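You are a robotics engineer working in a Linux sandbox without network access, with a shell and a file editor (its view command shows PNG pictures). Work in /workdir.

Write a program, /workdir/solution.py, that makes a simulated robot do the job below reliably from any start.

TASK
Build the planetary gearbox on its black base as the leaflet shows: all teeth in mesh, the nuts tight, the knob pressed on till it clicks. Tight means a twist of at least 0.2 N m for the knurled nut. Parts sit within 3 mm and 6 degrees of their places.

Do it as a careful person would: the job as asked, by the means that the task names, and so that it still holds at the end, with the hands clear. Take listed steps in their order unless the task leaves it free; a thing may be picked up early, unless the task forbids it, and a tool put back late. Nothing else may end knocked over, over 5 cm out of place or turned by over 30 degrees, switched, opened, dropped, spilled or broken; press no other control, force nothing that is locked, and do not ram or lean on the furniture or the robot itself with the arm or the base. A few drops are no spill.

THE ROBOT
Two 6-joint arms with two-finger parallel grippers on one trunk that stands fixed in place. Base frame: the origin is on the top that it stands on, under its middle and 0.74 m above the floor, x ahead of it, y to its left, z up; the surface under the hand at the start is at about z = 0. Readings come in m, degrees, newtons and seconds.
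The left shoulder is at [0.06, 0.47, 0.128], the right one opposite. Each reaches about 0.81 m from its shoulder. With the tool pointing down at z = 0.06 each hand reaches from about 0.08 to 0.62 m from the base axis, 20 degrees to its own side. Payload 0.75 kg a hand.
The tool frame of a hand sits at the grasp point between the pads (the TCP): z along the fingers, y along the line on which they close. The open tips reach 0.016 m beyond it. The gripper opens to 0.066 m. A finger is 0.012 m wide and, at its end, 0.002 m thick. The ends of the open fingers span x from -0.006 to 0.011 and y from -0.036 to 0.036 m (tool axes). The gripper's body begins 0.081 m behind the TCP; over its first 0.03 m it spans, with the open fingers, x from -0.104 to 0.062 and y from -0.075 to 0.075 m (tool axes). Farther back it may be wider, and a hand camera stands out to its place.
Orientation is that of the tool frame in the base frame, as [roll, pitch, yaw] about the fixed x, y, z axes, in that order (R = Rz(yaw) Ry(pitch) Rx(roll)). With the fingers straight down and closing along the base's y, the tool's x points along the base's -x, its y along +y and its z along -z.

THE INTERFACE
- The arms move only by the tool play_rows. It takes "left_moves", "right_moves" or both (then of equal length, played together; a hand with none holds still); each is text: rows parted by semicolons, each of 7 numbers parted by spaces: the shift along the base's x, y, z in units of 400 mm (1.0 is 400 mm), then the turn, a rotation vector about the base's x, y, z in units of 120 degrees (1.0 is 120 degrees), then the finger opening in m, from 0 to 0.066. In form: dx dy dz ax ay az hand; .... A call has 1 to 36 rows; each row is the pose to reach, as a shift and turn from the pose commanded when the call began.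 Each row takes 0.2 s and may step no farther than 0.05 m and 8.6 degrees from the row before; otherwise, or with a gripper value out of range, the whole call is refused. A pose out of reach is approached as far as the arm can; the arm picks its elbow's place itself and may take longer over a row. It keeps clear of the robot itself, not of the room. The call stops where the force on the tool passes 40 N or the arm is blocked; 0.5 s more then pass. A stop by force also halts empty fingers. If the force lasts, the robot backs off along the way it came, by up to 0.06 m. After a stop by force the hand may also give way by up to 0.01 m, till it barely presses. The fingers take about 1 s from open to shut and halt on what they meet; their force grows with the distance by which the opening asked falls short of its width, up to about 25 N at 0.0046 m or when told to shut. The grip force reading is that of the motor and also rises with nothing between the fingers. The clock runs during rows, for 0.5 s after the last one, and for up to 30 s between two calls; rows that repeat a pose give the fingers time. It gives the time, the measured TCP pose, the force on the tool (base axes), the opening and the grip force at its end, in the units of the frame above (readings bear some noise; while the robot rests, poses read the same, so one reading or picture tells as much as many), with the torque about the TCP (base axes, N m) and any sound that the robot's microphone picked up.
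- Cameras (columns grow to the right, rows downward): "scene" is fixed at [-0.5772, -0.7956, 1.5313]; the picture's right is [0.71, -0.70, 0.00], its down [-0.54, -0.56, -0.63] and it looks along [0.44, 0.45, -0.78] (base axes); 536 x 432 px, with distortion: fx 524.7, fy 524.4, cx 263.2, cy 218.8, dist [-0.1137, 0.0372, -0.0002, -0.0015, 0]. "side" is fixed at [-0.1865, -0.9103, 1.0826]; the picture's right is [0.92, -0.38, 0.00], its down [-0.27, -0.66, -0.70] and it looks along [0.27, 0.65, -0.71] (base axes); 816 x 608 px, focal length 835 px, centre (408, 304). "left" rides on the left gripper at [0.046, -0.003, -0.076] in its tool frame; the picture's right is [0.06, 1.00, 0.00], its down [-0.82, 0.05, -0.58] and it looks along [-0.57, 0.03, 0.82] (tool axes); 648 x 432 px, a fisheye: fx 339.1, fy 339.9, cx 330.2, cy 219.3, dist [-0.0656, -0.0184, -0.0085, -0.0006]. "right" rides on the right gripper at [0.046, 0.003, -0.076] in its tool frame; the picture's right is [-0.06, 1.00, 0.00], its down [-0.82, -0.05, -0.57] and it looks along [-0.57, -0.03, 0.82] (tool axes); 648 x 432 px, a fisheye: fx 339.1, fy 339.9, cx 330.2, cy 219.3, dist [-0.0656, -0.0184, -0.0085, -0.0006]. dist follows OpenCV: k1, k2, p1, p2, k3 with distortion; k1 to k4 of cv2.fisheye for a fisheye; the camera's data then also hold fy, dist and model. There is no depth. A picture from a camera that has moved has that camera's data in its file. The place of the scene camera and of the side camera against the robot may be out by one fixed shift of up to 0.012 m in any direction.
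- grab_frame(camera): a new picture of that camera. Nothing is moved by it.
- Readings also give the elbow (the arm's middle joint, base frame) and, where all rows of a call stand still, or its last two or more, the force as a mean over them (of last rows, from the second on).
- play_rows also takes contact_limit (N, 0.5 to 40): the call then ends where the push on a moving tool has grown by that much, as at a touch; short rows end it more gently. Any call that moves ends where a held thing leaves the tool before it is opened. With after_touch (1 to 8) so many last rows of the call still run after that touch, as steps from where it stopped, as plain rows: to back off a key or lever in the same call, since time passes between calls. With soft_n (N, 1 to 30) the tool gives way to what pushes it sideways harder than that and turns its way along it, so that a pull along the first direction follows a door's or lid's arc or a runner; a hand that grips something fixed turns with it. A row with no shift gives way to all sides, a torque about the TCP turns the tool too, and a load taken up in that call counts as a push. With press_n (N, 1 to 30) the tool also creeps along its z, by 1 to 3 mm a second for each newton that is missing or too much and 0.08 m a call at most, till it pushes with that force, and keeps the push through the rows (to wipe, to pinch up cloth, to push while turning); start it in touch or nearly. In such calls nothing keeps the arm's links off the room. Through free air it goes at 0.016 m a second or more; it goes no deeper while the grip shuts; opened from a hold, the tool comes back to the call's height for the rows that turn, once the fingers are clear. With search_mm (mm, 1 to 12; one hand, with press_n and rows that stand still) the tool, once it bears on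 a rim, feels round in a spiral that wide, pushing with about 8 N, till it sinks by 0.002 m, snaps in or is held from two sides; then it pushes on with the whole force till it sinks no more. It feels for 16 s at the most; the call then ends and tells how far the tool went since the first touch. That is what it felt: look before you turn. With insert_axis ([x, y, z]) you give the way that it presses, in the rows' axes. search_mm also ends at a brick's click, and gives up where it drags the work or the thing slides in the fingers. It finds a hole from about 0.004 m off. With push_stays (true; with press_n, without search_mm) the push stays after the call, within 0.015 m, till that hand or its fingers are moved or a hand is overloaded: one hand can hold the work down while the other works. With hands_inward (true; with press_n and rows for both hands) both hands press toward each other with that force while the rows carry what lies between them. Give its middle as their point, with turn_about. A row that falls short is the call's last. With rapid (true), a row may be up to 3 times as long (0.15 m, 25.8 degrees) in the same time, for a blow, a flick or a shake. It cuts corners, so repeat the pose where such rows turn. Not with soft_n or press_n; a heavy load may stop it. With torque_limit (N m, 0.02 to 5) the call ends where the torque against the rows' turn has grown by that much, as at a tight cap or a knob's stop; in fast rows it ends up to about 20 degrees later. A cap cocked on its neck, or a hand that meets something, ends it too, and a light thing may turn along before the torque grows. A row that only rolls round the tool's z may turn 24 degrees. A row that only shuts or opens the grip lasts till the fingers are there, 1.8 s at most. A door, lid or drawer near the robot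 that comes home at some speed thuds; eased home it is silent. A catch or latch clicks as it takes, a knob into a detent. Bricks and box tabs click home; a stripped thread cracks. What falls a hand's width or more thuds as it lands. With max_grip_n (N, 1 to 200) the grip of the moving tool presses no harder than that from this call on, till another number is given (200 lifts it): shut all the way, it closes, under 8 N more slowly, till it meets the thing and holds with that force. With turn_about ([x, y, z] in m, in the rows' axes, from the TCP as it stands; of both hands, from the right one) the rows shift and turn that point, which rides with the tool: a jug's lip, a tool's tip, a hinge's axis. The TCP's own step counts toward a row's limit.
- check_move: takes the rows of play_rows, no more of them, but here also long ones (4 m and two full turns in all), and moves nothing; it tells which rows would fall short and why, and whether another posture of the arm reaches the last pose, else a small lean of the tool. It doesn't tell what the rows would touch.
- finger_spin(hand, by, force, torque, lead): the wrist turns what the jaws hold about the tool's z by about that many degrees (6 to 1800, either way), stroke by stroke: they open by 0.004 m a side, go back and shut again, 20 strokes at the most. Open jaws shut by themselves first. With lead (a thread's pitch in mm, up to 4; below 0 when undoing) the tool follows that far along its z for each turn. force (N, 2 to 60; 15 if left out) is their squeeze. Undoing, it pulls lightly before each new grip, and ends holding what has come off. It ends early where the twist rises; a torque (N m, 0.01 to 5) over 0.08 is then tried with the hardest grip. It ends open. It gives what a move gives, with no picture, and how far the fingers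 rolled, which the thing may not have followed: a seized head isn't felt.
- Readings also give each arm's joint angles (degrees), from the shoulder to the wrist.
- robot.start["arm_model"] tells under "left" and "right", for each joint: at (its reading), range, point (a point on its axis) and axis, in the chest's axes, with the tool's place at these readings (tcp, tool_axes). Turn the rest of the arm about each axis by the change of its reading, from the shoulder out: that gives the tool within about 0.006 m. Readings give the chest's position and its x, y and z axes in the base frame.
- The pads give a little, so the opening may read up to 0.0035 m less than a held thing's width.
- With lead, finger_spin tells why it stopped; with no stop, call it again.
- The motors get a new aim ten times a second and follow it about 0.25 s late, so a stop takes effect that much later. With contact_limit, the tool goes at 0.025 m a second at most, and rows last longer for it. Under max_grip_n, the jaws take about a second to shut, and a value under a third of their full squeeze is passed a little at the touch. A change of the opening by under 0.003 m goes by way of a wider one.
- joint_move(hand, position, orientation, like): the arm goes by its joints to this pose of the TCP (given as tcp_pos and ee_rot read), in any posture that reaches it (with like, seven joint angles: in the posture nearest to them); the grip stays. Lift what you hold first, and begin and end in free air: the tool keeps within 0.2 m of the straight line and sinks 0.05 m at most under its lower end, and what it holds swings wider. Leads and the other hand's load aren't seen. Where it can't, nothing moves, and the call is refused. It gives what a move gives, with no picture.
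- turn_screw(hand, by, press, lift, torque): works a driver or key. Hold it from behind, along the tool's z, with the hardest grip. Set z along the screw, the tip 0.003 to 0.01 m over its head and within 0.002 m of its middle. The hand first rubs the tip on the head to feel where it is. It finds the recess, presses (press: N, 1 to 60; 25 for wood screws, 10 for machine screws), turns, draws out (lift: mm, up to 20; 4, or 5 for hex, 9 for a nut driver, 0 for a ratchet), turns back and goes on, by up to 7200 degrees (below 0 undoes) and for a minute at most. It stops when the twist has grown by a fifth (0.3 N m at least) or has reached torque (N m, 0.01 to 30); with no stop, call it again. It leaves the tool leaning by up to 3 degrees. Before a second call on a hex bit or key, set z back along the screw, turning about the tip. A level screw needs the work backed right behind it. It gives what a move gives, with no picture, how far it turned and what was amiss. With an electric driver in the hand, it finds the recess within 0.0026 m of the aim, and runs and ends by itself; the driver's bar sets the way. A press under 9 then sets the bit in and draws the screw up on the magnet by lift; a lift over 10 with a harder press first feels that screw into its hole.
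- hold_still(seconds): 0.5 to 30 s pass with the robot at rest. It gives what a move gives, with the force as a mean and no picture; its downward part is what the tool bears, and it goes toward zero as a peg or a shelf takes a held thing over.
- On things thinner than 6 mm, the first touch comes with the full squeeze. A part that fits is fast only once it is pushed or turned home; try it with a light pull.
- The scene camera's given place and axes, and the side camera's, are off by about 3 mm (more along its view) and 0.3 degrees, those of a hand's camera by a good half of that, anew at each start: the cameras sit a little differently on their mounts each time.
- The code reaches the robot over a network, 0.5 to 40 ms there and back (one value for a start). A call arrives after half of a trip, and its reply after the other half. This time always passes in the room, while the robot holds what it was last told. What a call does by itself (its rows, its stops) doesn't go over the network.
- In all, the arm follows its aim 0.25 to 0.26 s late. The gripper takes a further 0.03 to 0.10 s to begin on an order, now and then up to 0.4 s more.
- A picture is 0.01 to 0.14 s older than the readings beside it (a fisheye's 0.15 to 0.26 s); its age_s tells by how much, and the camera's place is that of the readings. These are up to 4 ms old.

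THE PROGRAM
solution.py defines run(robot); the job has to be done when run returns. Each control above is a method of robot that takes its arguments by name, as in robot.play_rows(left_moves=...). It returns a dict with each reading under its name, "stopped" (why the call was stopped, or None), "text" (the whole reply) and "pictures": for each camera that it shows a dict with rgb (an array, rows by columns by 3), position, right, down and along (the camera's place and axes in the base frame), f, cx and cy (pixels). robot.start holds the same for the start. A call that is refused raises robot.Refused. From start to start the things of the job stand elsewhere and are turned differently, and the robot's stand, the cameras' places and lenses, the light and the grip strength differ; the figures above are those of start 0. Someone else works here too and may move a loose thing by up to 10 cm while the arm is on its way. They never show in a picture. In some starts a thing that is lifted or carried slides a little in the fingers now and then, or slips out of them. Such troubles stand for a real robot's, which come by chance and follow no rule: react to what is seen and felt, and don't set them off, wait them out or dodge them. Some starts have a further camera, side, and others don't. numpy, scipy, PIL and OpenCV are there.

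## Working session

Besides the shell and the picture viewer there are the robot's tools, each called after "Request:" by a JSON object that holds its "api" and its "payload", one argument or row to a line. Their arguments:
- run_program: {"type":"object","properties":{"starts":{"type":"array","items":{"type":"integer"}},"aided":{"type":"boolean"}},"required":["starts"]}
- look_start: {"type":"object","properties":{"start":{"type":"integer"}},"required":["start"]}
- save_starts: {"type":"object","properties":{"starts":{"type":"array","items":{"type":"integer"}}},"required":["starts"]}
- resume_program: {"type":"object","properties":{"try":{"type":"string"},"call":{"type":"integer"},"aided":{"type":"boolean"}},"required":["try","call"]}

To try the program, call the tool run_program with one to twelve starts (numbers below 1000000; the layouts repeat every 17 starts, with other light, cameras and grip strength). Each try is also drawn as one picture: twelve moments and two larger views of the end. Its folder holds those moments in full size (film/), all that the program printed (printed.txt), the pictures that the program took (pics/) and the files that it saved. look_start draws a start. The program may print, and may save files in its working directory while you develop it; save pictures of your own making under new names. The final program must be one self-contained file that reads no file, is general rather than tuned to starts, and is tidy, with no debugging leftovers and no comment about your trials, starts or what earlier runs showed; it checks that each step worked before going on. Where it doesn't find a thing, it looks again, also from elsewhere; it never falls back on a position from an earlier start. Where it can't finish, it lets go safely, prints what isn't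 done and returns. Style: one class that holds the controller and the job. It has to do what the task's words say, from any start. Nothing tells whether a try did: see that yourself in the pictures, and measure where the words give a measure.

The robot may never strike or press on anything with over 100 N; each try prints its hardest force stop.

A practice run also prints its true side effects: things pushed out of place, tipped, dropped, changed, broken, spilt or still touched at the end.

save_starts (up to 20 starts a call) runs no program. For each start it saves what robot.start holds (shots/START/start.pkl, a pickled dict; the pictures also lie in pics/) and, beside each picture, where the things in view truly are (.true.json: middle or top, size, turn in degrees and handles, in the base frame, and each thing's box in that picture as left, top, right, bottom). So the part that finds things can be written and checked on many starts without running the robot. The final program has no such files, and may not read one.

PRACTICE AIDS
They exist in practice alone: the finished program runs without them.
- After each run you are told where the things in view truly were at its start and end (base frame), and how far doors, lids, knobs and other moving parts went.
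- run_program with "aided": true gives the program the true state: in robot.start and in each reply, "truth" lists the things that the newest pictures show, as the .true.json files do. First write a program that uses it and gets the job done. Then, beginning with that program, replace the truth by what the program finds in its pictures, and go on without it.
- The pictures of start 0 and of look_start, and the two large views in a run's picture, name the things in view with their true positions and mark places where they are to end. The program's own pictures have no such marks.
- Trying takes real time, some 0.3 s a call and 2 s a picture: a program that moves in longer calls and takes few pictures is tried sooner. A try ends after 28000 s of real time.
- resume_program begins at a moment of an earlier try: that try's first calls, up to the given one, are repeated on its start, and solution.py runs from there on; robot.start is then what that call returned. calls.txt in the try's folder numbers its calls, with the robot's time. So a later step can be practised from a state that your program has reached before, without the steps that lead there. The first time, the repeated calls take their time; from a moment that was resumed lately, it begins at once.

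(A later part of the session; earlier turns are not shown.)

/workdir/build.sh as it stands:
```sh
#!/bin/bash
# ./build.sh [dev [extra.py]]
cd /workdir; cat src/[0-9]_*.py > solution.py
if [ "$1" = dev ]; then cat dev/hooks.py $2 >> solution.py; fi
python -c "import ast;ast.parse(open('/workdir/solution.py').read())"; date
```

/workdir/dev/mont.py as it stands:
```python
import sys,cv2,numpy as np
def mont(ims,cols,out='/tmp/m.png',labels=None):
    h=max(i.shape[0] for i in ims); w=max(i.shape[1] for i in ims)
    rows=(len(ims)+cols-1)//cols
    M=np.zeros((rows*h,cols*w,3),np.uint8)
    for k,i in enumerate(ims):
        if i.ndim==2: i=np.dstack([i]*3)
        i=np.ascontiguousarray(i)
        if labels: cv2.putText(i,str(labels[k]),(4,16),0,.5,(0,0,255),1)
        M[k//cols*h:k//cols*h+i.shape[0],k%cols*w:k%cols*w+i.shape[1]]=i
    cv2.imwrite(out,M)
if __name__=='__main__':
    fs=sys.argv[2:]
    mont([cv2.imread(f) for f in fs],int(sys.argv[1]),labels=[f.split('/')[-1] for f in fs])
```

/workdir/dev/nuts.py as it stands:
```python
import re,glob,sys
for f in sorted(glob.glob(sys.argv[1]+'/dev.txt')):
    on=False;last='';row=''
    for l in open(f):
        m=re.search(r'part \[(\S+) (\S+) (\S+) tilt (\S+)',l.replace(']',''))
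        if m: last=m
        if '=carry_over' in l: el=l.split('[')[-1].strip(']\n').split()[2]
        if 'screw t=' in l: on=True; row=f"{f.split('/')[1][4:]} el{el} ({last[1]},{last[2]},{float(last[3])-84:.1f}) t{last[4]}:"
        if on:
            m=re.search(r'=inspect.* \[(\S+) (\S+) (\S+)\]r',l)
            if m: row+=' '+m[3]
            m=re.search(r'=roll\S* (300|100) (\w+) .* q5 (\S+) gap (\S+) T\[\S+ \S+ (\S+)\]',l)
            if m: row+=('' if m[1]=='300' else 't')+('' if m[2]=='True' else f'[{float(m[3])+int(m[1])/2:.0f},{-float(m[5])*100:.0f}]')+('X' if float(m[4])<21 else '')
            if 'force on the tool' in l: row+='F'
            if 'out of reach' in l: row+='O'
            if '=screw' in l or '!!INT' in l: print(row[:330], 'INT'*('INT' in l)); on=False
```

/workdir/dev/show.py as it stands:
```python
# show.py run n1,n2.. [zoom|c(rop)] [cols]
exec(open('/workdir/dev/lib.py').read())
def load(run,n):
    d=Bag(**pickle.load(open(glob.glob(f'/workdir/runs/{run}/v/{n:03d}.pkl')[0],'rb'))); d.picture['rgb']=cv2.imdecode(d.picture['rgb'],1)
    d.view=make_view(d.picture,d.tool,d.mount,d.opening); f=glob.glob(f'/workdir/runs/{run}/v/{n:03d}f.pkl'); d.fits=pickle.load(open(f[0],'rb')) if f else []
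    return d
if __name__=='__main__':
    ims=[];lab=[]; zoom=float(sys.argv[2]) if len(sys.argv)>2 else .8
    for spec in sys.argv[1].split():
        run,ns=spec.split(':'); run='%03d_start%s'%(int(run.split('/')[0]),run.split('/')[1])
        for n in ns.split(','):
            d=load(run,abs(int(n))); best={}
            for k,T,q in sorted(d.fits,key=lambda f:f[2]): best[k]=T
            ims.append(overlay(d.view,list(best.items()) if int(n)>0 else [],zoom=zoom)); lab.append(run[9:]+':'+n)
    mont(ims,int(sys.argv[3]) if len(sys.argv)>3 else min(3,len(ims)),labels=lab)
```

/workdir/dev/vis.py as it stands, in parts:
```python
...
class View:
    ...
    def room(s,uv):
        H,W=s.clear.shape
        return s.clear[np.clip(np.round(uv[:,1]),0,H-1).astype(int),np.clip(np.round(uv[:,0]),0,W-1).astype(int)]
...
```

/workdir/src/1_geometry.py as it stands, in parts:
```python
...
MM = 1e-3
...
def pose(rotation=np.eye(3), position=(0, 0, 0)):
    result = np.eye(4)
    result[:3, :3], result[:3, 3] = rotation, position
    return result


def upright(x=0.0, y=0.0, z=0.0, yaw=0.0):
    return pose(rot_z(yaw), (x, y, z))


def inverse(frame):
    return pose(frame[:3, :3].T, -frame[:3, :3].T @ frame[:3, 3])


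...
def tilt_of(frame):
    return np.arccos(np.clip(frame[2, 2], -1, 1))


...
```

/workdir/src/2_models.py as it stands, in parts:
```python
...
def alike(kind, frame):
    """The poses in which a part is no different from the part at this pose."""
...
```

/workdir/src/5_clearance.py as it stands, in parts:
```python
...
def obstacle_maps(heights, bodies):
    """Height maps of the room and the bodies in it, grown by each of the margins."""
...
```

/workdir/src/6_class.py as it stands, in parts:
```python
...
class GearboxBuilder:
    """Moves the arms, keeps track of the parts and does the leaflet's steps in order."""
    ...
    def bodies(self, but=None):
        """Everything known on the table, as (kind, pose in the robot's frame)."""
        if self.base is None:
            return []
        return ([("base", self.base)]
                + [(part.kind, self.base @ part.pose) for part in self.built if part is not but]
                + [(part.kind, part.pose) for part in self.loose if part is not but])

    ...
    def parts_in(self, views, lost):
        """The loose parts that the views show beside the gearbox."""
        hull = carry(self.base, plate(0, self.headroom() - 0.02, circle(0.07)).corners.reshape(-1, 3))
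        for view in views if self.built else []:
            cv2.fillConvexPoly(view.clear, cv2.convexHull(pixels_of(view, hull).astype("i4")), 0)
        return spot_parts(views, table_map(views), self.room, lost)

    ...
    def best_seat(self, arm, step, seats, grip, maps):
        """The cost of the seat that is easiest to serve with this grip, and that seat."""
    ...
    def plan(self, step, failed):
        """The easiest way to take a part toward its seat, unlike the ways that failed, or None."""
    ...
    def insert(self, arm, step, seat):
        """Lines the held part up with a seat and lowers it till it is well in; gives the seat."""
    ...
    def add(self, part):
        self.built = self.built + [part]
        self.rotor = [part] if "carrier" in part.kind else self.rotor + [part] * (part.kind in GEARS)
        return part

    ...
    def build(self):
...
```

```bash
cd /workdir/dev; sed -i "s/=inspect\.\* /=sight_seated.* /" nuts.py; cat > t_plan.py <<'EOF'
import sys; sys.path.insert(0,'/workdir/dev')
from lib import *
from multiprocessing import Pool
class R: start={}
class P(GearboxBuilder):
    def get_bearings(s): pass
    def screw(s,n): pass
    def fit_part(s,kind,places,rim,rest=MM):
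        step=Bag(kind=kind,rim=rim,rest=rest,seats=lambda:[x for p in places() for x in alike(kind,p)]); t=time.time()
        w=s.plan(step,[])
        if not w: s.row+=f' {kind}:NONE'; return s.add(Bag(kind=kind,pose=step.seats()[0]))
        c,seat=s.best_seat(w.arm,step,step.seats(),w.grip,obstacle_maps(s.room.heights,s.bodies())); s.t=max(s.t,time.time()-t)
        if w.cost>15: s.row+=f' {kind[:2]}{w.arm.name[0].upper()}{int(round(-deg(np.arctan2(w.grip[2,0],-w.grip[2,2]))))}:{w.cost:.0f}/{c:.0f}'
        s.loose=[p for p in s.loose if p is not w.part]; return s.add(Bag(kind=kind,pose=seat))
def one(n):
    st=pickle.load(open(sorted(glob.glob(f'{n}/v/state*.pkl'))[0],'rb'))
    d=P(R()); vars(d).update(st); d.row=''; d.t=0; d.build(); return n.split('/')[-1]+d.row+' %.0fs'%d.t
if __name__=='__main__':
    runs={int(r.split('start')[1])%17:r for r in sorted(glob.glob('/workdir/runs/01[79]_*')+glob.glob('/workdir/runs/02[1-9]_*')) if glob.glob(r+'/v/state*')}
    with Pool(2) as p: print('\n'.join(p.map(one,[runs[k] for k in sorted(runs)])))
EOF
python t_plan.py; cat > t_drop.py <<'EOF'
exec(open('/workdir/dev/show.py').read().split("if __name__")[0])
class R: start={}
d=GearboxBuilder(R()); vars(d).update(pickle.load(open('/workdir/runs/021_start1/v/state0473.pkl','rb')))
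v=load('021_start1',81)
print([(p.kind,round(p.quality,2),p.pose[:2,3],round(deg(tilt_of(p.pose)))) for p in d.parts_in([v.view],'planet')])
d.loose=[p for p in d.loose if p.kind!='planet']+[Bag(kind='planet',pose=upright(.471,.113),quality=.6)]
step=Bag(kind='planet',rim=.076,rest=.007,seats=lambda:alike('planet',inverse(d.base)@upright(.318,.05,.059)))
w=d.plan(step,[]); print(w and (w.cost,w.arm.name,w.direct))
EOF
python t_drop.py
```

```text
021_start18 plR-24:16/8 plR24:16/2 nuR24:17/1 nuR24:25/2 1s
017_start2 ouR-24:37/11 plL-24:16/7 plL24:16/3 plL-24:19/8 nuR8:58/0 1s
019_start3 buL16:24/11 ouR24:31/10 plL24:16/2 plR8:18/4 1s
017_start4 ouL16:21/10 plL-24:16/8 plL24:19/2 nuL0:28/0 nuR0:60/5 1s
019_start5 buL16:20/11 plL24:22/2 nuL0:30/0 nuR0:59/4 1s
021_start6 suL24:24/0 nuR16:52/0 nuR16:65/0 1s
017_start7 ouL-16:18/12 plL-16:15/9 plL24:16/2 nuR0:39/4 1s
019_start8 ouL-16:18/12 plL-24:17/8 nuR0:35/0 nuL8:43/0 nuR-24:62/3 1s
021_start9 ouL16:20/10 plL-24:15/6 plL24:18/2 nuR8:26/0 1s
017_start10 nuR0:40/0 1s
021_start11 1s
019_start12 ouL-8:15/12 plL-24:22/6 nuR-24:54/3 1s
019_start13 buL16:21/11 ouL-16:19/12 plL24:15/2 plL-24:19/7 suR-24:20/3 nuR8:27/0 1s
019_start14 1s
021_start15 buR-16:16/6 plL-24:18/4 nuR16:21/0 nuL16:27/0 1s
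021_start16 miL32:42/10 plL-24:16/7 plL-24:19/10 nuL24:45/2 1s
[('knob', np.float64(0.55), array([ 0.23, -0.  ]), 0), ('cover', np.float64(0.54), array([0.32, 0.28]), 0)]
(np.float64(10.216710213498995), 'left', np.True_)
```

```bash
cd /workdir && ./build.sh dev
```

```text
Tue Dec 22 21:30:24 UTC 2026
```

Request:
{"api": "run_program", "payload": {
  "starts": [1,6,15,34,36,38,41,44],
  "aided": true
}}

```text
start 1: the program ran to its end; ended at 1425 s after 1044 calls; force stops 0; side effects: none; picture: runs/023_start1/film.png
truly, at the start (base frame, m): bronze bush middle [0.063, 0.25, 0.008], turned -175.0 degrees; output carrier middle [0.223, 0.077, 0.017], turned 79.0 degrees; middle carrier middle [0.387, -0.137, 0.019], turned -120.0 degrees; planet gear middle [0.478, 0.076, 0.008], turned -81.0 degrees; planet gear middle [0.136, 0.323, 0.008], turned 116.0 degrees; planet gear middle [0.209, 0.291, 0.008], turned -11.0 degrees; planet gear middle [0.512, -0.204, 0.008], turned -83.0 degrees; planet gear middle [0.172, -0.206, 0.008], turned 178.0 degrees; planet gear middle [0.17, -0.104, 0.008], turned 179.0 degrees; ring gear middle [0.488, 0.477, 0.012], turned 72.0 degrees; ring gear middle [0.326, -0.321, 0.012], turned 42.0 degrees; sun gear middle [0.177, -0.313, 0.026], turned -80.0 degrees; gearbox cover middle [0.332, 0.263, 0.009], turned -118.0 degrees; knurled nut middle [0.488, -0.075, 0.008], turned 30.0 degrees; knurled nut middle [0.493, -0.018, 0.008], turned 133.0 degrees; knurled nut middle [0.396, -0.062, 0.008], turned -169.0 degrees
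truly, at the end (base frame, m): bronze bush middle [0.348, 0.05, 0.024], turned -122.0 degrees; output carrier middle [0.352, 0.057, 0.035], turned 61.0 degrees; middle carrier middle [0.351, 0.056, 0.055], turned 62.0 degrees; planet gear middle [0.364, 0.024, 0.067], turned -139.0 degrees; planet gear middle [0.318, 0.05, 0.045], turned 44.0 degrees; planet gear middle [0.318, 0.049, 0.067], turned 162.0 degrees; planet gear middle [0.362, 0.076, 0.067], turned 10.0 degrees; planet gear middle [0.363, 0.076, 0.045], turned -47.0 degrees; ring gear middle [0.343, 0.058, 0.042], turned 30.0 degrees; ring gear middle [0.343, 0.058, 0.066], turned 30.0 degrees; sun gear middle [0.348, 0.05, 0.084], turned 159.0 degrees; gearbox cover middle [0.364, 0.05, 0.087], turned -90.0 degrees; knurled nut middle [0.413, 0.05, 0.092], turned 20.0 degrees; knurled nut middle [0.315, 0.106, 0.092], turned 124.0 degrees; knurled nut middle [0.315, -0.006, 0.092], turned -166.0 degrees; drive knob middle [0.348, 0.05, 0.113], turned 116.0 degrees
Trying again: the bush is not where it was.
The gearbox is built.
built 17 real 1232 cpu 95

start 6: the program ran to its end; ended at 1946 s after 1478 calls; force stops 0; side effects: none; picture: runs/023_start6/film.png
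truly, at the start (base frame, m): bronze bush middle [0.431, 0.095, 0.008], turned 105.0 degrees; output carrier middle [0.159, 0.192, 0.017], turned -34.0 degrees; middle carrier middle [0.352, -0.132, 0.019], turned 87.0 degrees; planet gear middle [0.221, 0.047, 0.008], turned -110.0 degrees; planet gear middle [0.245, 0.112, 0.008], turned 27.0 degrees; planet gear middle [0.158, 0.362, 0.008], turned 17.0 degrees; planet gear middle [0.117, -0.184, 0.008], turned 54.0 degrees; planet gear middle [0.113, -0.1, 0.008], turned 168.0 degrees; planet gear middle [0.067, -0.298, 0.008], turned -29.0 degrees; ring gear middle [0.366, 0.454, 0.012], turned -50.0 degrees; ring gear middle [0.342, -0.288, 0.012], turned -82.0 degrees; sun gear middle [0.513, 0.015, 0.026], turned -11.0 degrees; gearbox cover middle [0.461, 0.234, 0.009], turned -9.0 degrees; knurled nut middle [0.204, -0.066, 0.008], turned 22.0 degrees; knurled nut middle [0.467, -0.05, 0.008], turned -88.0 degrees; knurled nut middle [0.501, -0.196, 0.008], turned 164.0 degrees
truly, at the end (base frame, m): bronze bush middle [0.348, 0.0, 0.024], turned 37.0 degrees; output carrier middle [0.353, -0.006, 0.035], turned -54.0 degrees; middle carrier middle [0.353, 0.006, 0.055], turned 53.0 degrees; planet gear middle [0.366, 0.024, 0.067], turned -31.0 degrees; planet gear middle [0.318, 0.004, 0.067], turned 90.0 degrees; planet gear middle [0.361, 0.028, 0.045], turned -57.0 degrees; planet gear middle [0.318, -0.003, 0.045], turned -26.0 degrees; planet gear middle [0.36, -0.028, 0.067], turned 180.0 degrees; planet gear middle [0.366, -0.024, 0.045], turned -86.0 degrees; ring gear middle [0.358, 0.0, 0.066], turned -90.0 degrees; ring gear middle [0.358, 0.0, 0.042], turned -90.0 degrees; sun gear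 middle [0.347, 0.0, 0.084], turned -59.0 degrees; gearbox cover middle [0.34, 0.014, 0.087], turned 30.0 degrees; knurled nut middle [0.315, 0.056, 0.092], turned -6.0 degrees; knurled nut middle [0.315, -0.056, 0.092], turned -139.0 degrees; knurled nut middle [0.413, 0.0, 0.092], turned 153.0 degrees
Trying again: the output carrier is not where it was.
Trying again: the ring is not where it was.
Trying again: the nut is not where it was.
Trying again: the nut is not where it was.
The gearbox is built.
built 17 real 1657 cpu 109

start 15: the program ran to its end; ended at 2719 s after 2185 calls; force stops 0; side effects: none; picture: runs/023_start15/film.png
truly, at the start (base frame, m): bronze bush middle [0.489, -0.08, 0.008], turned 115.0 degrees; output carrier middle [0.233, 0.184, 0.017], turned 100.0 degrees; middle carrier middle [0.352, -0.174, 0.019], turned 92.0 degrees; planet gear middle [0.123, 0.326, 0.008], turned -91.0 degrees; planet gear middle [0.331, 0.3, 0.008], turned 155.0 degrees; planet gear middle [0.271, 0.283, 0.008], turned 98.0 degrees; planet gear middle [0.171, -0.136, 0.008], turned 175.0 degrees; planet gear middle [0.177, -0.37, 0.008], turned 9.0 degrees; planet gear middle [0.248, -0.147, 0.008], turned 119.0 degrees; ring gear middle [0.438, 0.387, 0.012], turned -86.0 degrees; ring gear middle [0.348, -0.313, 0.012], turned -57.0 degrees; sun gear middle [0.296, -0.074, 0.026], turned -51.0 degrees; gearbox cover middle [0.464, 0.238, 0.009], turned -6.0 degrees; knurled nut middle [0.228, 0.111, 0.008], turned 129.0 degrees; knurled nut middle [0.495, -0.023, 0.008], turned -7.0 degrees; knurled nut middle [0.496, 0.045, 0.008], turned 42.0 degrees
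truly, at the end (base frame, m): bronze bush middle [0.348, 0.05, 0.024], turned 84.0 degrees; output carrier middle [0.352, 0.056, 0.035], turned 57.0 degrees; middle carrier middle [0.352, -0.174, 0.019], turned 92.0 degrees; planet gear middle [0.364, 0.075, 0.045], turned -131.0 degrees; planet gear middle [0.362, 0.024, 0.045], turned 111.0 degrees; planet gear middle [0.318, 0.052, 0.045], turned -40.0 degrees; planet gear middle [0.148, 0.154, 0.017], turned -39.0 degrees; planet gear middle [0.177, -0.37, 0.008], turned 9.0 degrees; planet gear middle [0.571, -0.455, 0.008], turned -148.0 degrees; ring gear middle [0.358, 0.051, 0.042], turned -90.0 degrees; ring gear middle [0.348, -0.313, 0.012], turned -57.0 degrees; sun gear middle [0.296, -0.073, 0.026], turned -50.0 degrees; gearbox cover middle [0.464, 0.238, 0.009], turned -6.0 degrees; knurled nut middle [0.228, 0.111, 0.008], turned 129.0 degrees; knurled nut middle [0.495, -0.023, 0.008], turned -7.0 degrees; knurled nut middle [0.496, 0.045, 0.008], turned 42.0 degrees
Trying again: the planet is not in its seat.
Trying again: the planet does not go in.
Trying again: the planet does not go in.
Trying again: the planet does not go in.
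Trying again: the planet does not go in.
Trying again: the planet does not go in.
Trying again: the planet does not go in.
Trying again: the planet does not go in.
Trying again: the planet does not go in.
Trying again: the planet does not go in.
Trying again: the planet does not go in.
Trying again: the planet does not go in.
Trying again: the planet is not between the fingers.
Trying again: the planet does not go in.
Stopped: the planet could not be put in.
Not fitted: planet, middle carrier, ring, planet, planet, planet, sun, cover, nut, nut, nut, knob.
built 5 real 4254 cpu 194

start 34: the program ran to its end; ended at 1667 s after 1209 calls; force stops 0; side effects: none; picture: runs/023_start34/film.png
truly, at the start (base frame, m): bronze bush middle [0.1, -0.136, 0.008], turned -148.0 degrees; output carrier middle [-0.082, 0.175, 0.017], turned 107.0 degrees; middle carrier middle [0.34, -0.013, 0.019], turned 155.0 degrees; planet gear middle [0.092, 0.154, 0.008], turned 130.0 degrees; planet gear middle [0.145, 0.258, 0.008], turned -30.0 degrees; planet gear middle [0.297, 0.131, 0.008], turned 175.0 degrees; planet gear middle [0.063, -0.074, 0.008], turned -2.0 degrees; planet gear middle [-0.015, -0.116, 0.008], turned -28.0 degrees; planet gear middle [0.22, -0.23, 0.008], turned 107.0 degrees; ring gear middle [0.221, 0.378, 0.012], turned -1.0 degrees; ring gear middle [0.215, -0.38, 0.012], turned -15.0 degrees; sun gear middle [0.404, -0.361, 0.026], turned 142.0 degrees; gearbox cover middle [0.295, 0.231, 0.009], turned -1.0 degrees; knurled nut middle [0.238, -0.171, 0.008], turned 25.0 degrees; knurled nut middle [0.225, 0.083, 0.008], turned 148.0 degrees; knurled nut middle [0.157, -0.159, 0.008], turned 2.0 degrees
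truly, at the end (base frame, m): bronze bush middle [0.198, -0.05, 0.024], turned -85.0 degrees; output carrier middle [0.19, -0.049, 0.035], turned 173.0 degrees; middle carrier middle [0.19, -0.051, 0.055], turned -177.0 degrees; planet gear middle [0.209, -0.078, 0.045], turned -149.0 degrees; planet gear middle [0.216, -0.026, 0.045], turned 119.0 degrees; planet gear middle [0.168, -0.047, 0.045], turned -125.0 degrees; planet gear middle [0.21, -0.024, 0.067], turned -82.0 degrees; planet gear middle [0.213, -0.076, 0.067], turned -134.0 degrees; planet gear middle [0.227, -0.054, 0.043], turned 121.0 degrees; ring gear middle [0.208, -0.05, 0.042], turned -90.0 degrees; ring gear middle [0.193, -0.041, 0.066], turned 30.0 degrees; sun gear middle [0.404, -0.361, 0.026], turned 142.0 degrees; gearbox cover middle [0.295, 0.231, 0.009], turned -1.0 degrees; knurled nut middle [0.238, -0.171, 0.008], turned 25.0 degrees; knurled nut middle [0.225, 0.083, 0.008], turned 148.0 degrees; knurled nut middle [0.157, -0.159, 0.008], turned 2.0 degrees
Trying again: the ring sits badly in the fingers.
Trying again: the ring is not between the fingers.
Trying again: the planet is not in its seat.
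Trying again: the planet does not go in.
Trying again: the planet does not go in.
Trying again: the way of the left hand is barred.
Trying again: the way of the left hand is barred.
Trying again: the way of the left hand is barred.
Trying again: the way of the left hand is barred.
Trying again: the way of the left hand is barred.
Trying again: the way of the right hand is barred.
Trying again: the way of the left hand is barred.
Trying again: the way of the right hand is barred.
Trying again: the way of the left hand is barred.
Trying again: the way of the right hand is barred.
Trying again: the way of the left hand is barred.
Trying again: the way of the right hand is barred.
Trying again: the way of the left hand is barred.
Trying again: the way of the right hand is barred.
Stopped: the planet could not be put in.
Not fitted: planet, sun, cover, nut, nut, nut, knob.
built 10 real 1553 cpu 138

start 36: the program ran to its end; ended at 1544 s after 1109 calls; force stops 2, the hardest at 40 N; side effects: none; picture: runs/023_start36/film.png
truly, at the start (base frame, m): bronze bush middle [0.072, 0.092, 0.008], turned -2.0 degrees; output carrier middle [0.488, -0.011, 0.017], turned 7.0 degrees; middle carrier middle [0.241, 0.001, 0.019], turned 175.0 degrees; planet gear middle [0.367, 0.075, 0.008], turned -100.0 degrees; planet gear middle [0.441, 0.07, 0.008], turned 1.0 degrees; planet gear middle [0.28, 0.158, 0.008], turned 126.0 degrees; planet gear middle [0.381, -0.238, 0.008], turned 36.0 degrees; planet gear middle [0.217, -0.196, 0.008], turned 58.0 degrees; planet gear middle [0.293, -0.362, 0.008], turned 33.0 degrees; ring gear middle [0.449, 0.298, 0.012], turned -82.0 degrees; ring gear middle [0.52, -0.425, 0.012], turned -102.0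 degrees; sun gear middle [0.463, -0.176, 0.026], turned -130.0 degrees; gearbox cover middle [0.47, 0.181, 0.009], turned 0.0 degrees; knurled nut middle [0.397, -0.341, 0.008], turned 164.0 degrees; knurled nut middle [0.469, -0.278, 0.008], turned 23.0 degrees; knurled nut middle [0.508, -0.1, 0.008], turned -144.0 degrees
truly, at the end (base frame, m): bronze bush middle [0.348, -0.05, 0.024], turned -62.0 degrees; output carrier middle [0.352, -0.043, 0.035], turned 59.0 degrees; middle carrier middle [0.352, -0.056, 0.055], turned -64.0 degrees; planet gear middle [0.365, -0.025, 0.067], turned -67.0 degrees; planet gear middle [0.318, -0.048, 0.067], turned 24.0 degrees; planet gear middle [0.361, -0.077, 0.067], turned -96.0 degrees; planet gear middle [0.318, -0.049, 0.045], turned -12.0 degrees; planet gear middle [0.363, -0.024, 0.045], turned 17.0 degrees; planet gear middle [0.362, -0.076, 0.045], turned 136.0 degrees; ring gear middle [0.358, -0.05, 0.066], turned -90.0 degrees; ring gear middle [0.357, -0.05, 0.042], turned -90.0 degrees; sun gear middle [0.348, -0.05, 0.084], turned -137.0 degrees; gearbox cover middle [0.34, -0.036, 0.087], turned 30.0 degrees; knurled nut middle [0.542, -0.547, 0.008], turned -88.0 degrees; knurled nut middle [0.316, -0.106, 0.092], turned -25.0 degrees; knurled nut middle [0.315, 0.006, 0.092], turned -143.0 degrees
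Trying again: the ring is not where it was.
Trying again: the nut is not between the fingers.
Trying again: the nut has moved.
Trying again: the nut has moved.
Trying again: the nut has moved.
Trying again: the nut has moved.
Trying again: the nut has moved.
Trying again: the nut has moved.
Trying again: the nut has moved.
Trying again: the nut has moved.
Trying again: the nut has moved.
Trying again: the nut has moved.
Stopped: the nut could not be put in.
Not fitted: nut, knob.
built 15 real 1209 cpu 121

start 38: the program ran to its end; ended at 1774 s after 1375 calls; force stops 11, the hardest at 61 N; side effects: none; picture: runs/023_start38/film.png
truly, at the start (base frame, m): bronze bush middle [0.215, 0.042, 0.008], turned 32.0 degrees; output carrier middle [0.356, 0.075, 0.017], turned 175.0 degrees; middle carrier middle [0.326, -0.196, 0.019], turned 166.0 degrees; planet gear middle [0.131, 0.162, 0.008], turned 87.0 degrees; planet gear middle [0.187, 0.341, 0.008], turned -41.0 degrees; planet gear middle [0.228, 0.208, 0.008], turned 5.0 degrees; planet gear middle [0.096, -0.185, 0.008], turned -74.0 degrees; planet gear middle [0.164, -0.115, 0.008], turned 59.0 degrees; planet gear middle [0.14, -0.305, 0.008], turned 142.0 degrees; ring gear middle [0.47, 0.359, 0.012], turned -73.0 degrees; ring gear middle [0.505, -0.415, 0.012], turned 146.0 degrees; sun gear middle [0.5, -0.075, 0.026], turned 142.0 degrees; gearbox cover middle [0.395, 0.194, 0.009], turned 5.0 degrees; knurled nut middle [0.43, 0.054, 0.008], turned 124.0 degrees; knurled nut middle [0.456, -0.166, 0.008], turned 136.0 degrees; knurled nut middle [0.276, -0.309, 0.008], turned -101.0 degrees
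truly, at the end (base frame, m): bronze bush middle [0.348, -0.05, 0.024], turned -16.0 degrees; output carrier middle [0.353, -0.055, 0.035], turned -54.0 degrees; middle carrier middle [0.382, -0.058, 0.076], turned 167.0 degrees; planet gear middle [0.333, -0.029, 0.047], turned -55.0 degrees; planet gear middle [0.334, -0.072, 0.048], turned -140.0 degrees; planet gear middle [0.357, -0.08, 0.065], turned 173.0 degrees; planet gear middle [0.366, -0.073, 0.045], turned -58.0 degrees; planet gear middle [0.318, -0.052, 0.045], turned -23.0 degrees; planet gear middle [0.36, -0.022, 0.044], turned 122.0 degrees; ring gear middle [0.361, -0.058, 0.078], turned -110.0 degrees; ring gear middle [0.344, -0.058, 0.042], turned 150.0 degrees; sun gear middle [0.5, -0.075, 0.026], turned 142.0 degrees; gearbox cover middle [0.395, 0.194, 0.009], turned 5.0 degrees; knurled nut middle [0.43, 0.054, 0.008], turned 124.0 degrees; knurled nut middle [0.456, -0.166, 0.008], turned 136.0 degrees; knurled nut middle [0.276, -0.309, 0.008], turned -101.0 degrees
Trying again: the planet is not in its seat.
Trying again: the planet does not go in.
Trying again: the left hand does not get to its place.
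Trying again: the planet does not go in.
Trying again: the planet does not go in.
Trying again: the planet does not go in.
Trying again: the planet does not go in.
Stopped: no planet is to be found within reach.
Not fitted: planet, sun, cover, nut, nut, nut, knob.
built 10 real 2157 cpu 170

start 41: the program ran to its end; ended at 1346 s after 991 calls; force stops 0; side effects: none; picture: runs/023_start41/film.png
truly, at the start (base frame, m): bronze bush middle [0.477, -0.149, 0.008], turned -130.0 degrees; output carrier middle [0.337, 0.222, 0.017], turned -85.0 degrees; middle carrier middle [0.042, -0.237, 0.019], turned 139.0 degrees; planet gear middle [0.156, 0.339, 0.008], turned 132.0 degrees; planet gear middle [0.22, -0.038, 0.008], turned -98.0 degrees; planet gear middle [0.358, 0.344, 0.008], turned 56.0 degrees; planet gear middle [0.466, 0.061, 0.008], turned -128.0 degrees; planet gear middle [0.213, -0.183, 0.008], turned -133.0 degrees; planet gear middle [0.195, -0.098, 0.008], turned 55.0 degrees; ring gear middle [0.066, 0.188, 0.012], turned 80.0 degrees; ring gear middle [0.317, -0.322, 0.012], turned -174.0 degrees; sun gear middle [0.148, -0.014, 0.026], turned -114.0 degrees; gearbox cover middle [0.459, 0.178, 0.009], turned 2.0 degrees; knurled nut middle [0.366, -0.182, 0.008], turned -101.0 degrees; knurled nut middle [0.562, -0.328, 0.008], turned -119.0 degrees; knurled nut middle [0.48, -0.295, 0.008], turned 104.0 degrees
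truly, at the end (base frame, m): output carrier middle [0.351, -0.043, 0.035], turned 62.0 degrees; middle carrier middle [0.351, -0.043, 0.055], turned 68.0 degrees; planet gear middle [0.367, -0.074, 0.067], turned -32.0 degrees; planet gear middle [0.318, -0.051, 0.045], turned -168.0 degrees; planet gear middle [0.359, -0.022, 0.067], turned 149.0 degrees; planet gear middle [0.318, -0.054, 0.067], turned -91.0 degrees; planet gear middle [0.364, -0.075, 0.045], turned -80.0 degrees; planet gear middle [0.362, -0.023, 0.045], turned 41.0 degrees; ring gear middle [0.343, -0.059, 0.066], turned 150.0 degrees; ring gear middle [0.343, -0.058, 0.042], turned 150.0 degrees; sun gear middle [0.348, -0.05, 0.084], turned -118.0 degrees; gearbox cover middle [0.34, -0.064, 0.087], turned 150.0 degrees; knurled nut middle [0.315, 0.006, 0.092], turned -142.0 degrees; knurled nut middle [0.413, -0.05, 0.092], turned -121.0 degrees; knurled nut middle [0.316, -0.106, 0.092], turned 71.0 degrees; drive knob middle [0.348, -0.05, 0.113], turned 86.0 degrees
The gearbox is built.
built 17 real 1146 cpu 88

start 44: the program ran to its end; ended at 1435 s after 1043 calls; force stops 0; side effects: none; picture: runs/023_start44/film.png
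truly, at the start (base frame, m): bronze bush middle [0.32, 0.072, 0.008], turned 14.0 degrees; output carrier middle [0.13, 0.22, 0.017], turned 35.0 degrees; middle carrier middle [0.397, -0.355, 0.019], turned -180.0 degrees; planet gear middle [0.169, -0.075, 0.008], turned 54.0 degrees; planet gear middle [0.083, 0.334, 0.008], turned -63.0 degrees; planet gear middle [0.232, 0.154, 0.008], turned -93.0 degrees; planet gear middle [0.302, -0.331, 0.008], turned -130.0 degrees; planet gear middle [0.17, -0.164, 0.008], turned 103.0 degrees; planet gear middle [0.283, -0.255, 0.008], turned 26.0 degrees; ring gear middle [0.309, 0.31, 0.012], turned -88.0 degrees; ring gear middle [0.235, -0.497, 0.012], turned 55.0 degrees; sun gear middle [0.218, 0.077, 0.026], turned -74.0 degrees; gearbox cover middle [0.42, 0.181, 0.009], turned 0.0 degrees; knurled nut middle [0.413, -0.234, 0.008], turned 60.0 degrees; knurled nut middle [0.276, -0.18, 0.008], turned 72.0 degrees; knurled nut middle [0.436, -0.084, 0.008], turned -59.0 degrees
truly, at the end (base frame, m): bronze bush middle [0.298, -0.05, 0.024], turned 65.0 degrees; output carrier middle [0.303, -0.044, 0.035], turned 55.0 degrees; middle carrier middle [0.29, -0.051, 0.055], turned -170.0 degrees; planet gear middle [0.268, -0.055, 0.067], turned 54.0 degrees; planet gear middle [0.317, -0.073, 0.067], turned 178.0 degrees; planet gear middle [0.309, -0.021, 0.067], turned -125.0 degrees; planet gear middle [0.268, -0.047, 0.045], turned -4.0 degrees; planet gear middle [0.315, -0.025, 0.045], turned 173.0 degrees; planet gear middle [0.311, -0.078, 0.045], turned 85.0 degrees; ring gear middle [0.308, -0.05, 0.066], turned -90.0 degrees; ring gear middle [0.293, -0.058, 0.042], turned 150.0 degrees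; sun gear middle [0.298, -0.051, 0.084], turned -82.0 degrees; gearbox cover middle [0.29, -0.036, 0.087], turned 30.0 degrees; knurled nut middle [0.265, -0.106, 0.092], turned 26.0 degrees; knurled nut middle [0.363, -0.05, 0.092], turned 47.0 degrees; knurled nut middle [0.265, 0.006, 0.092], turned -140.0 degrees
Trying again: the cover is not where it was.
The gearbox is built.
built 17 real 1314 cpu 93
```

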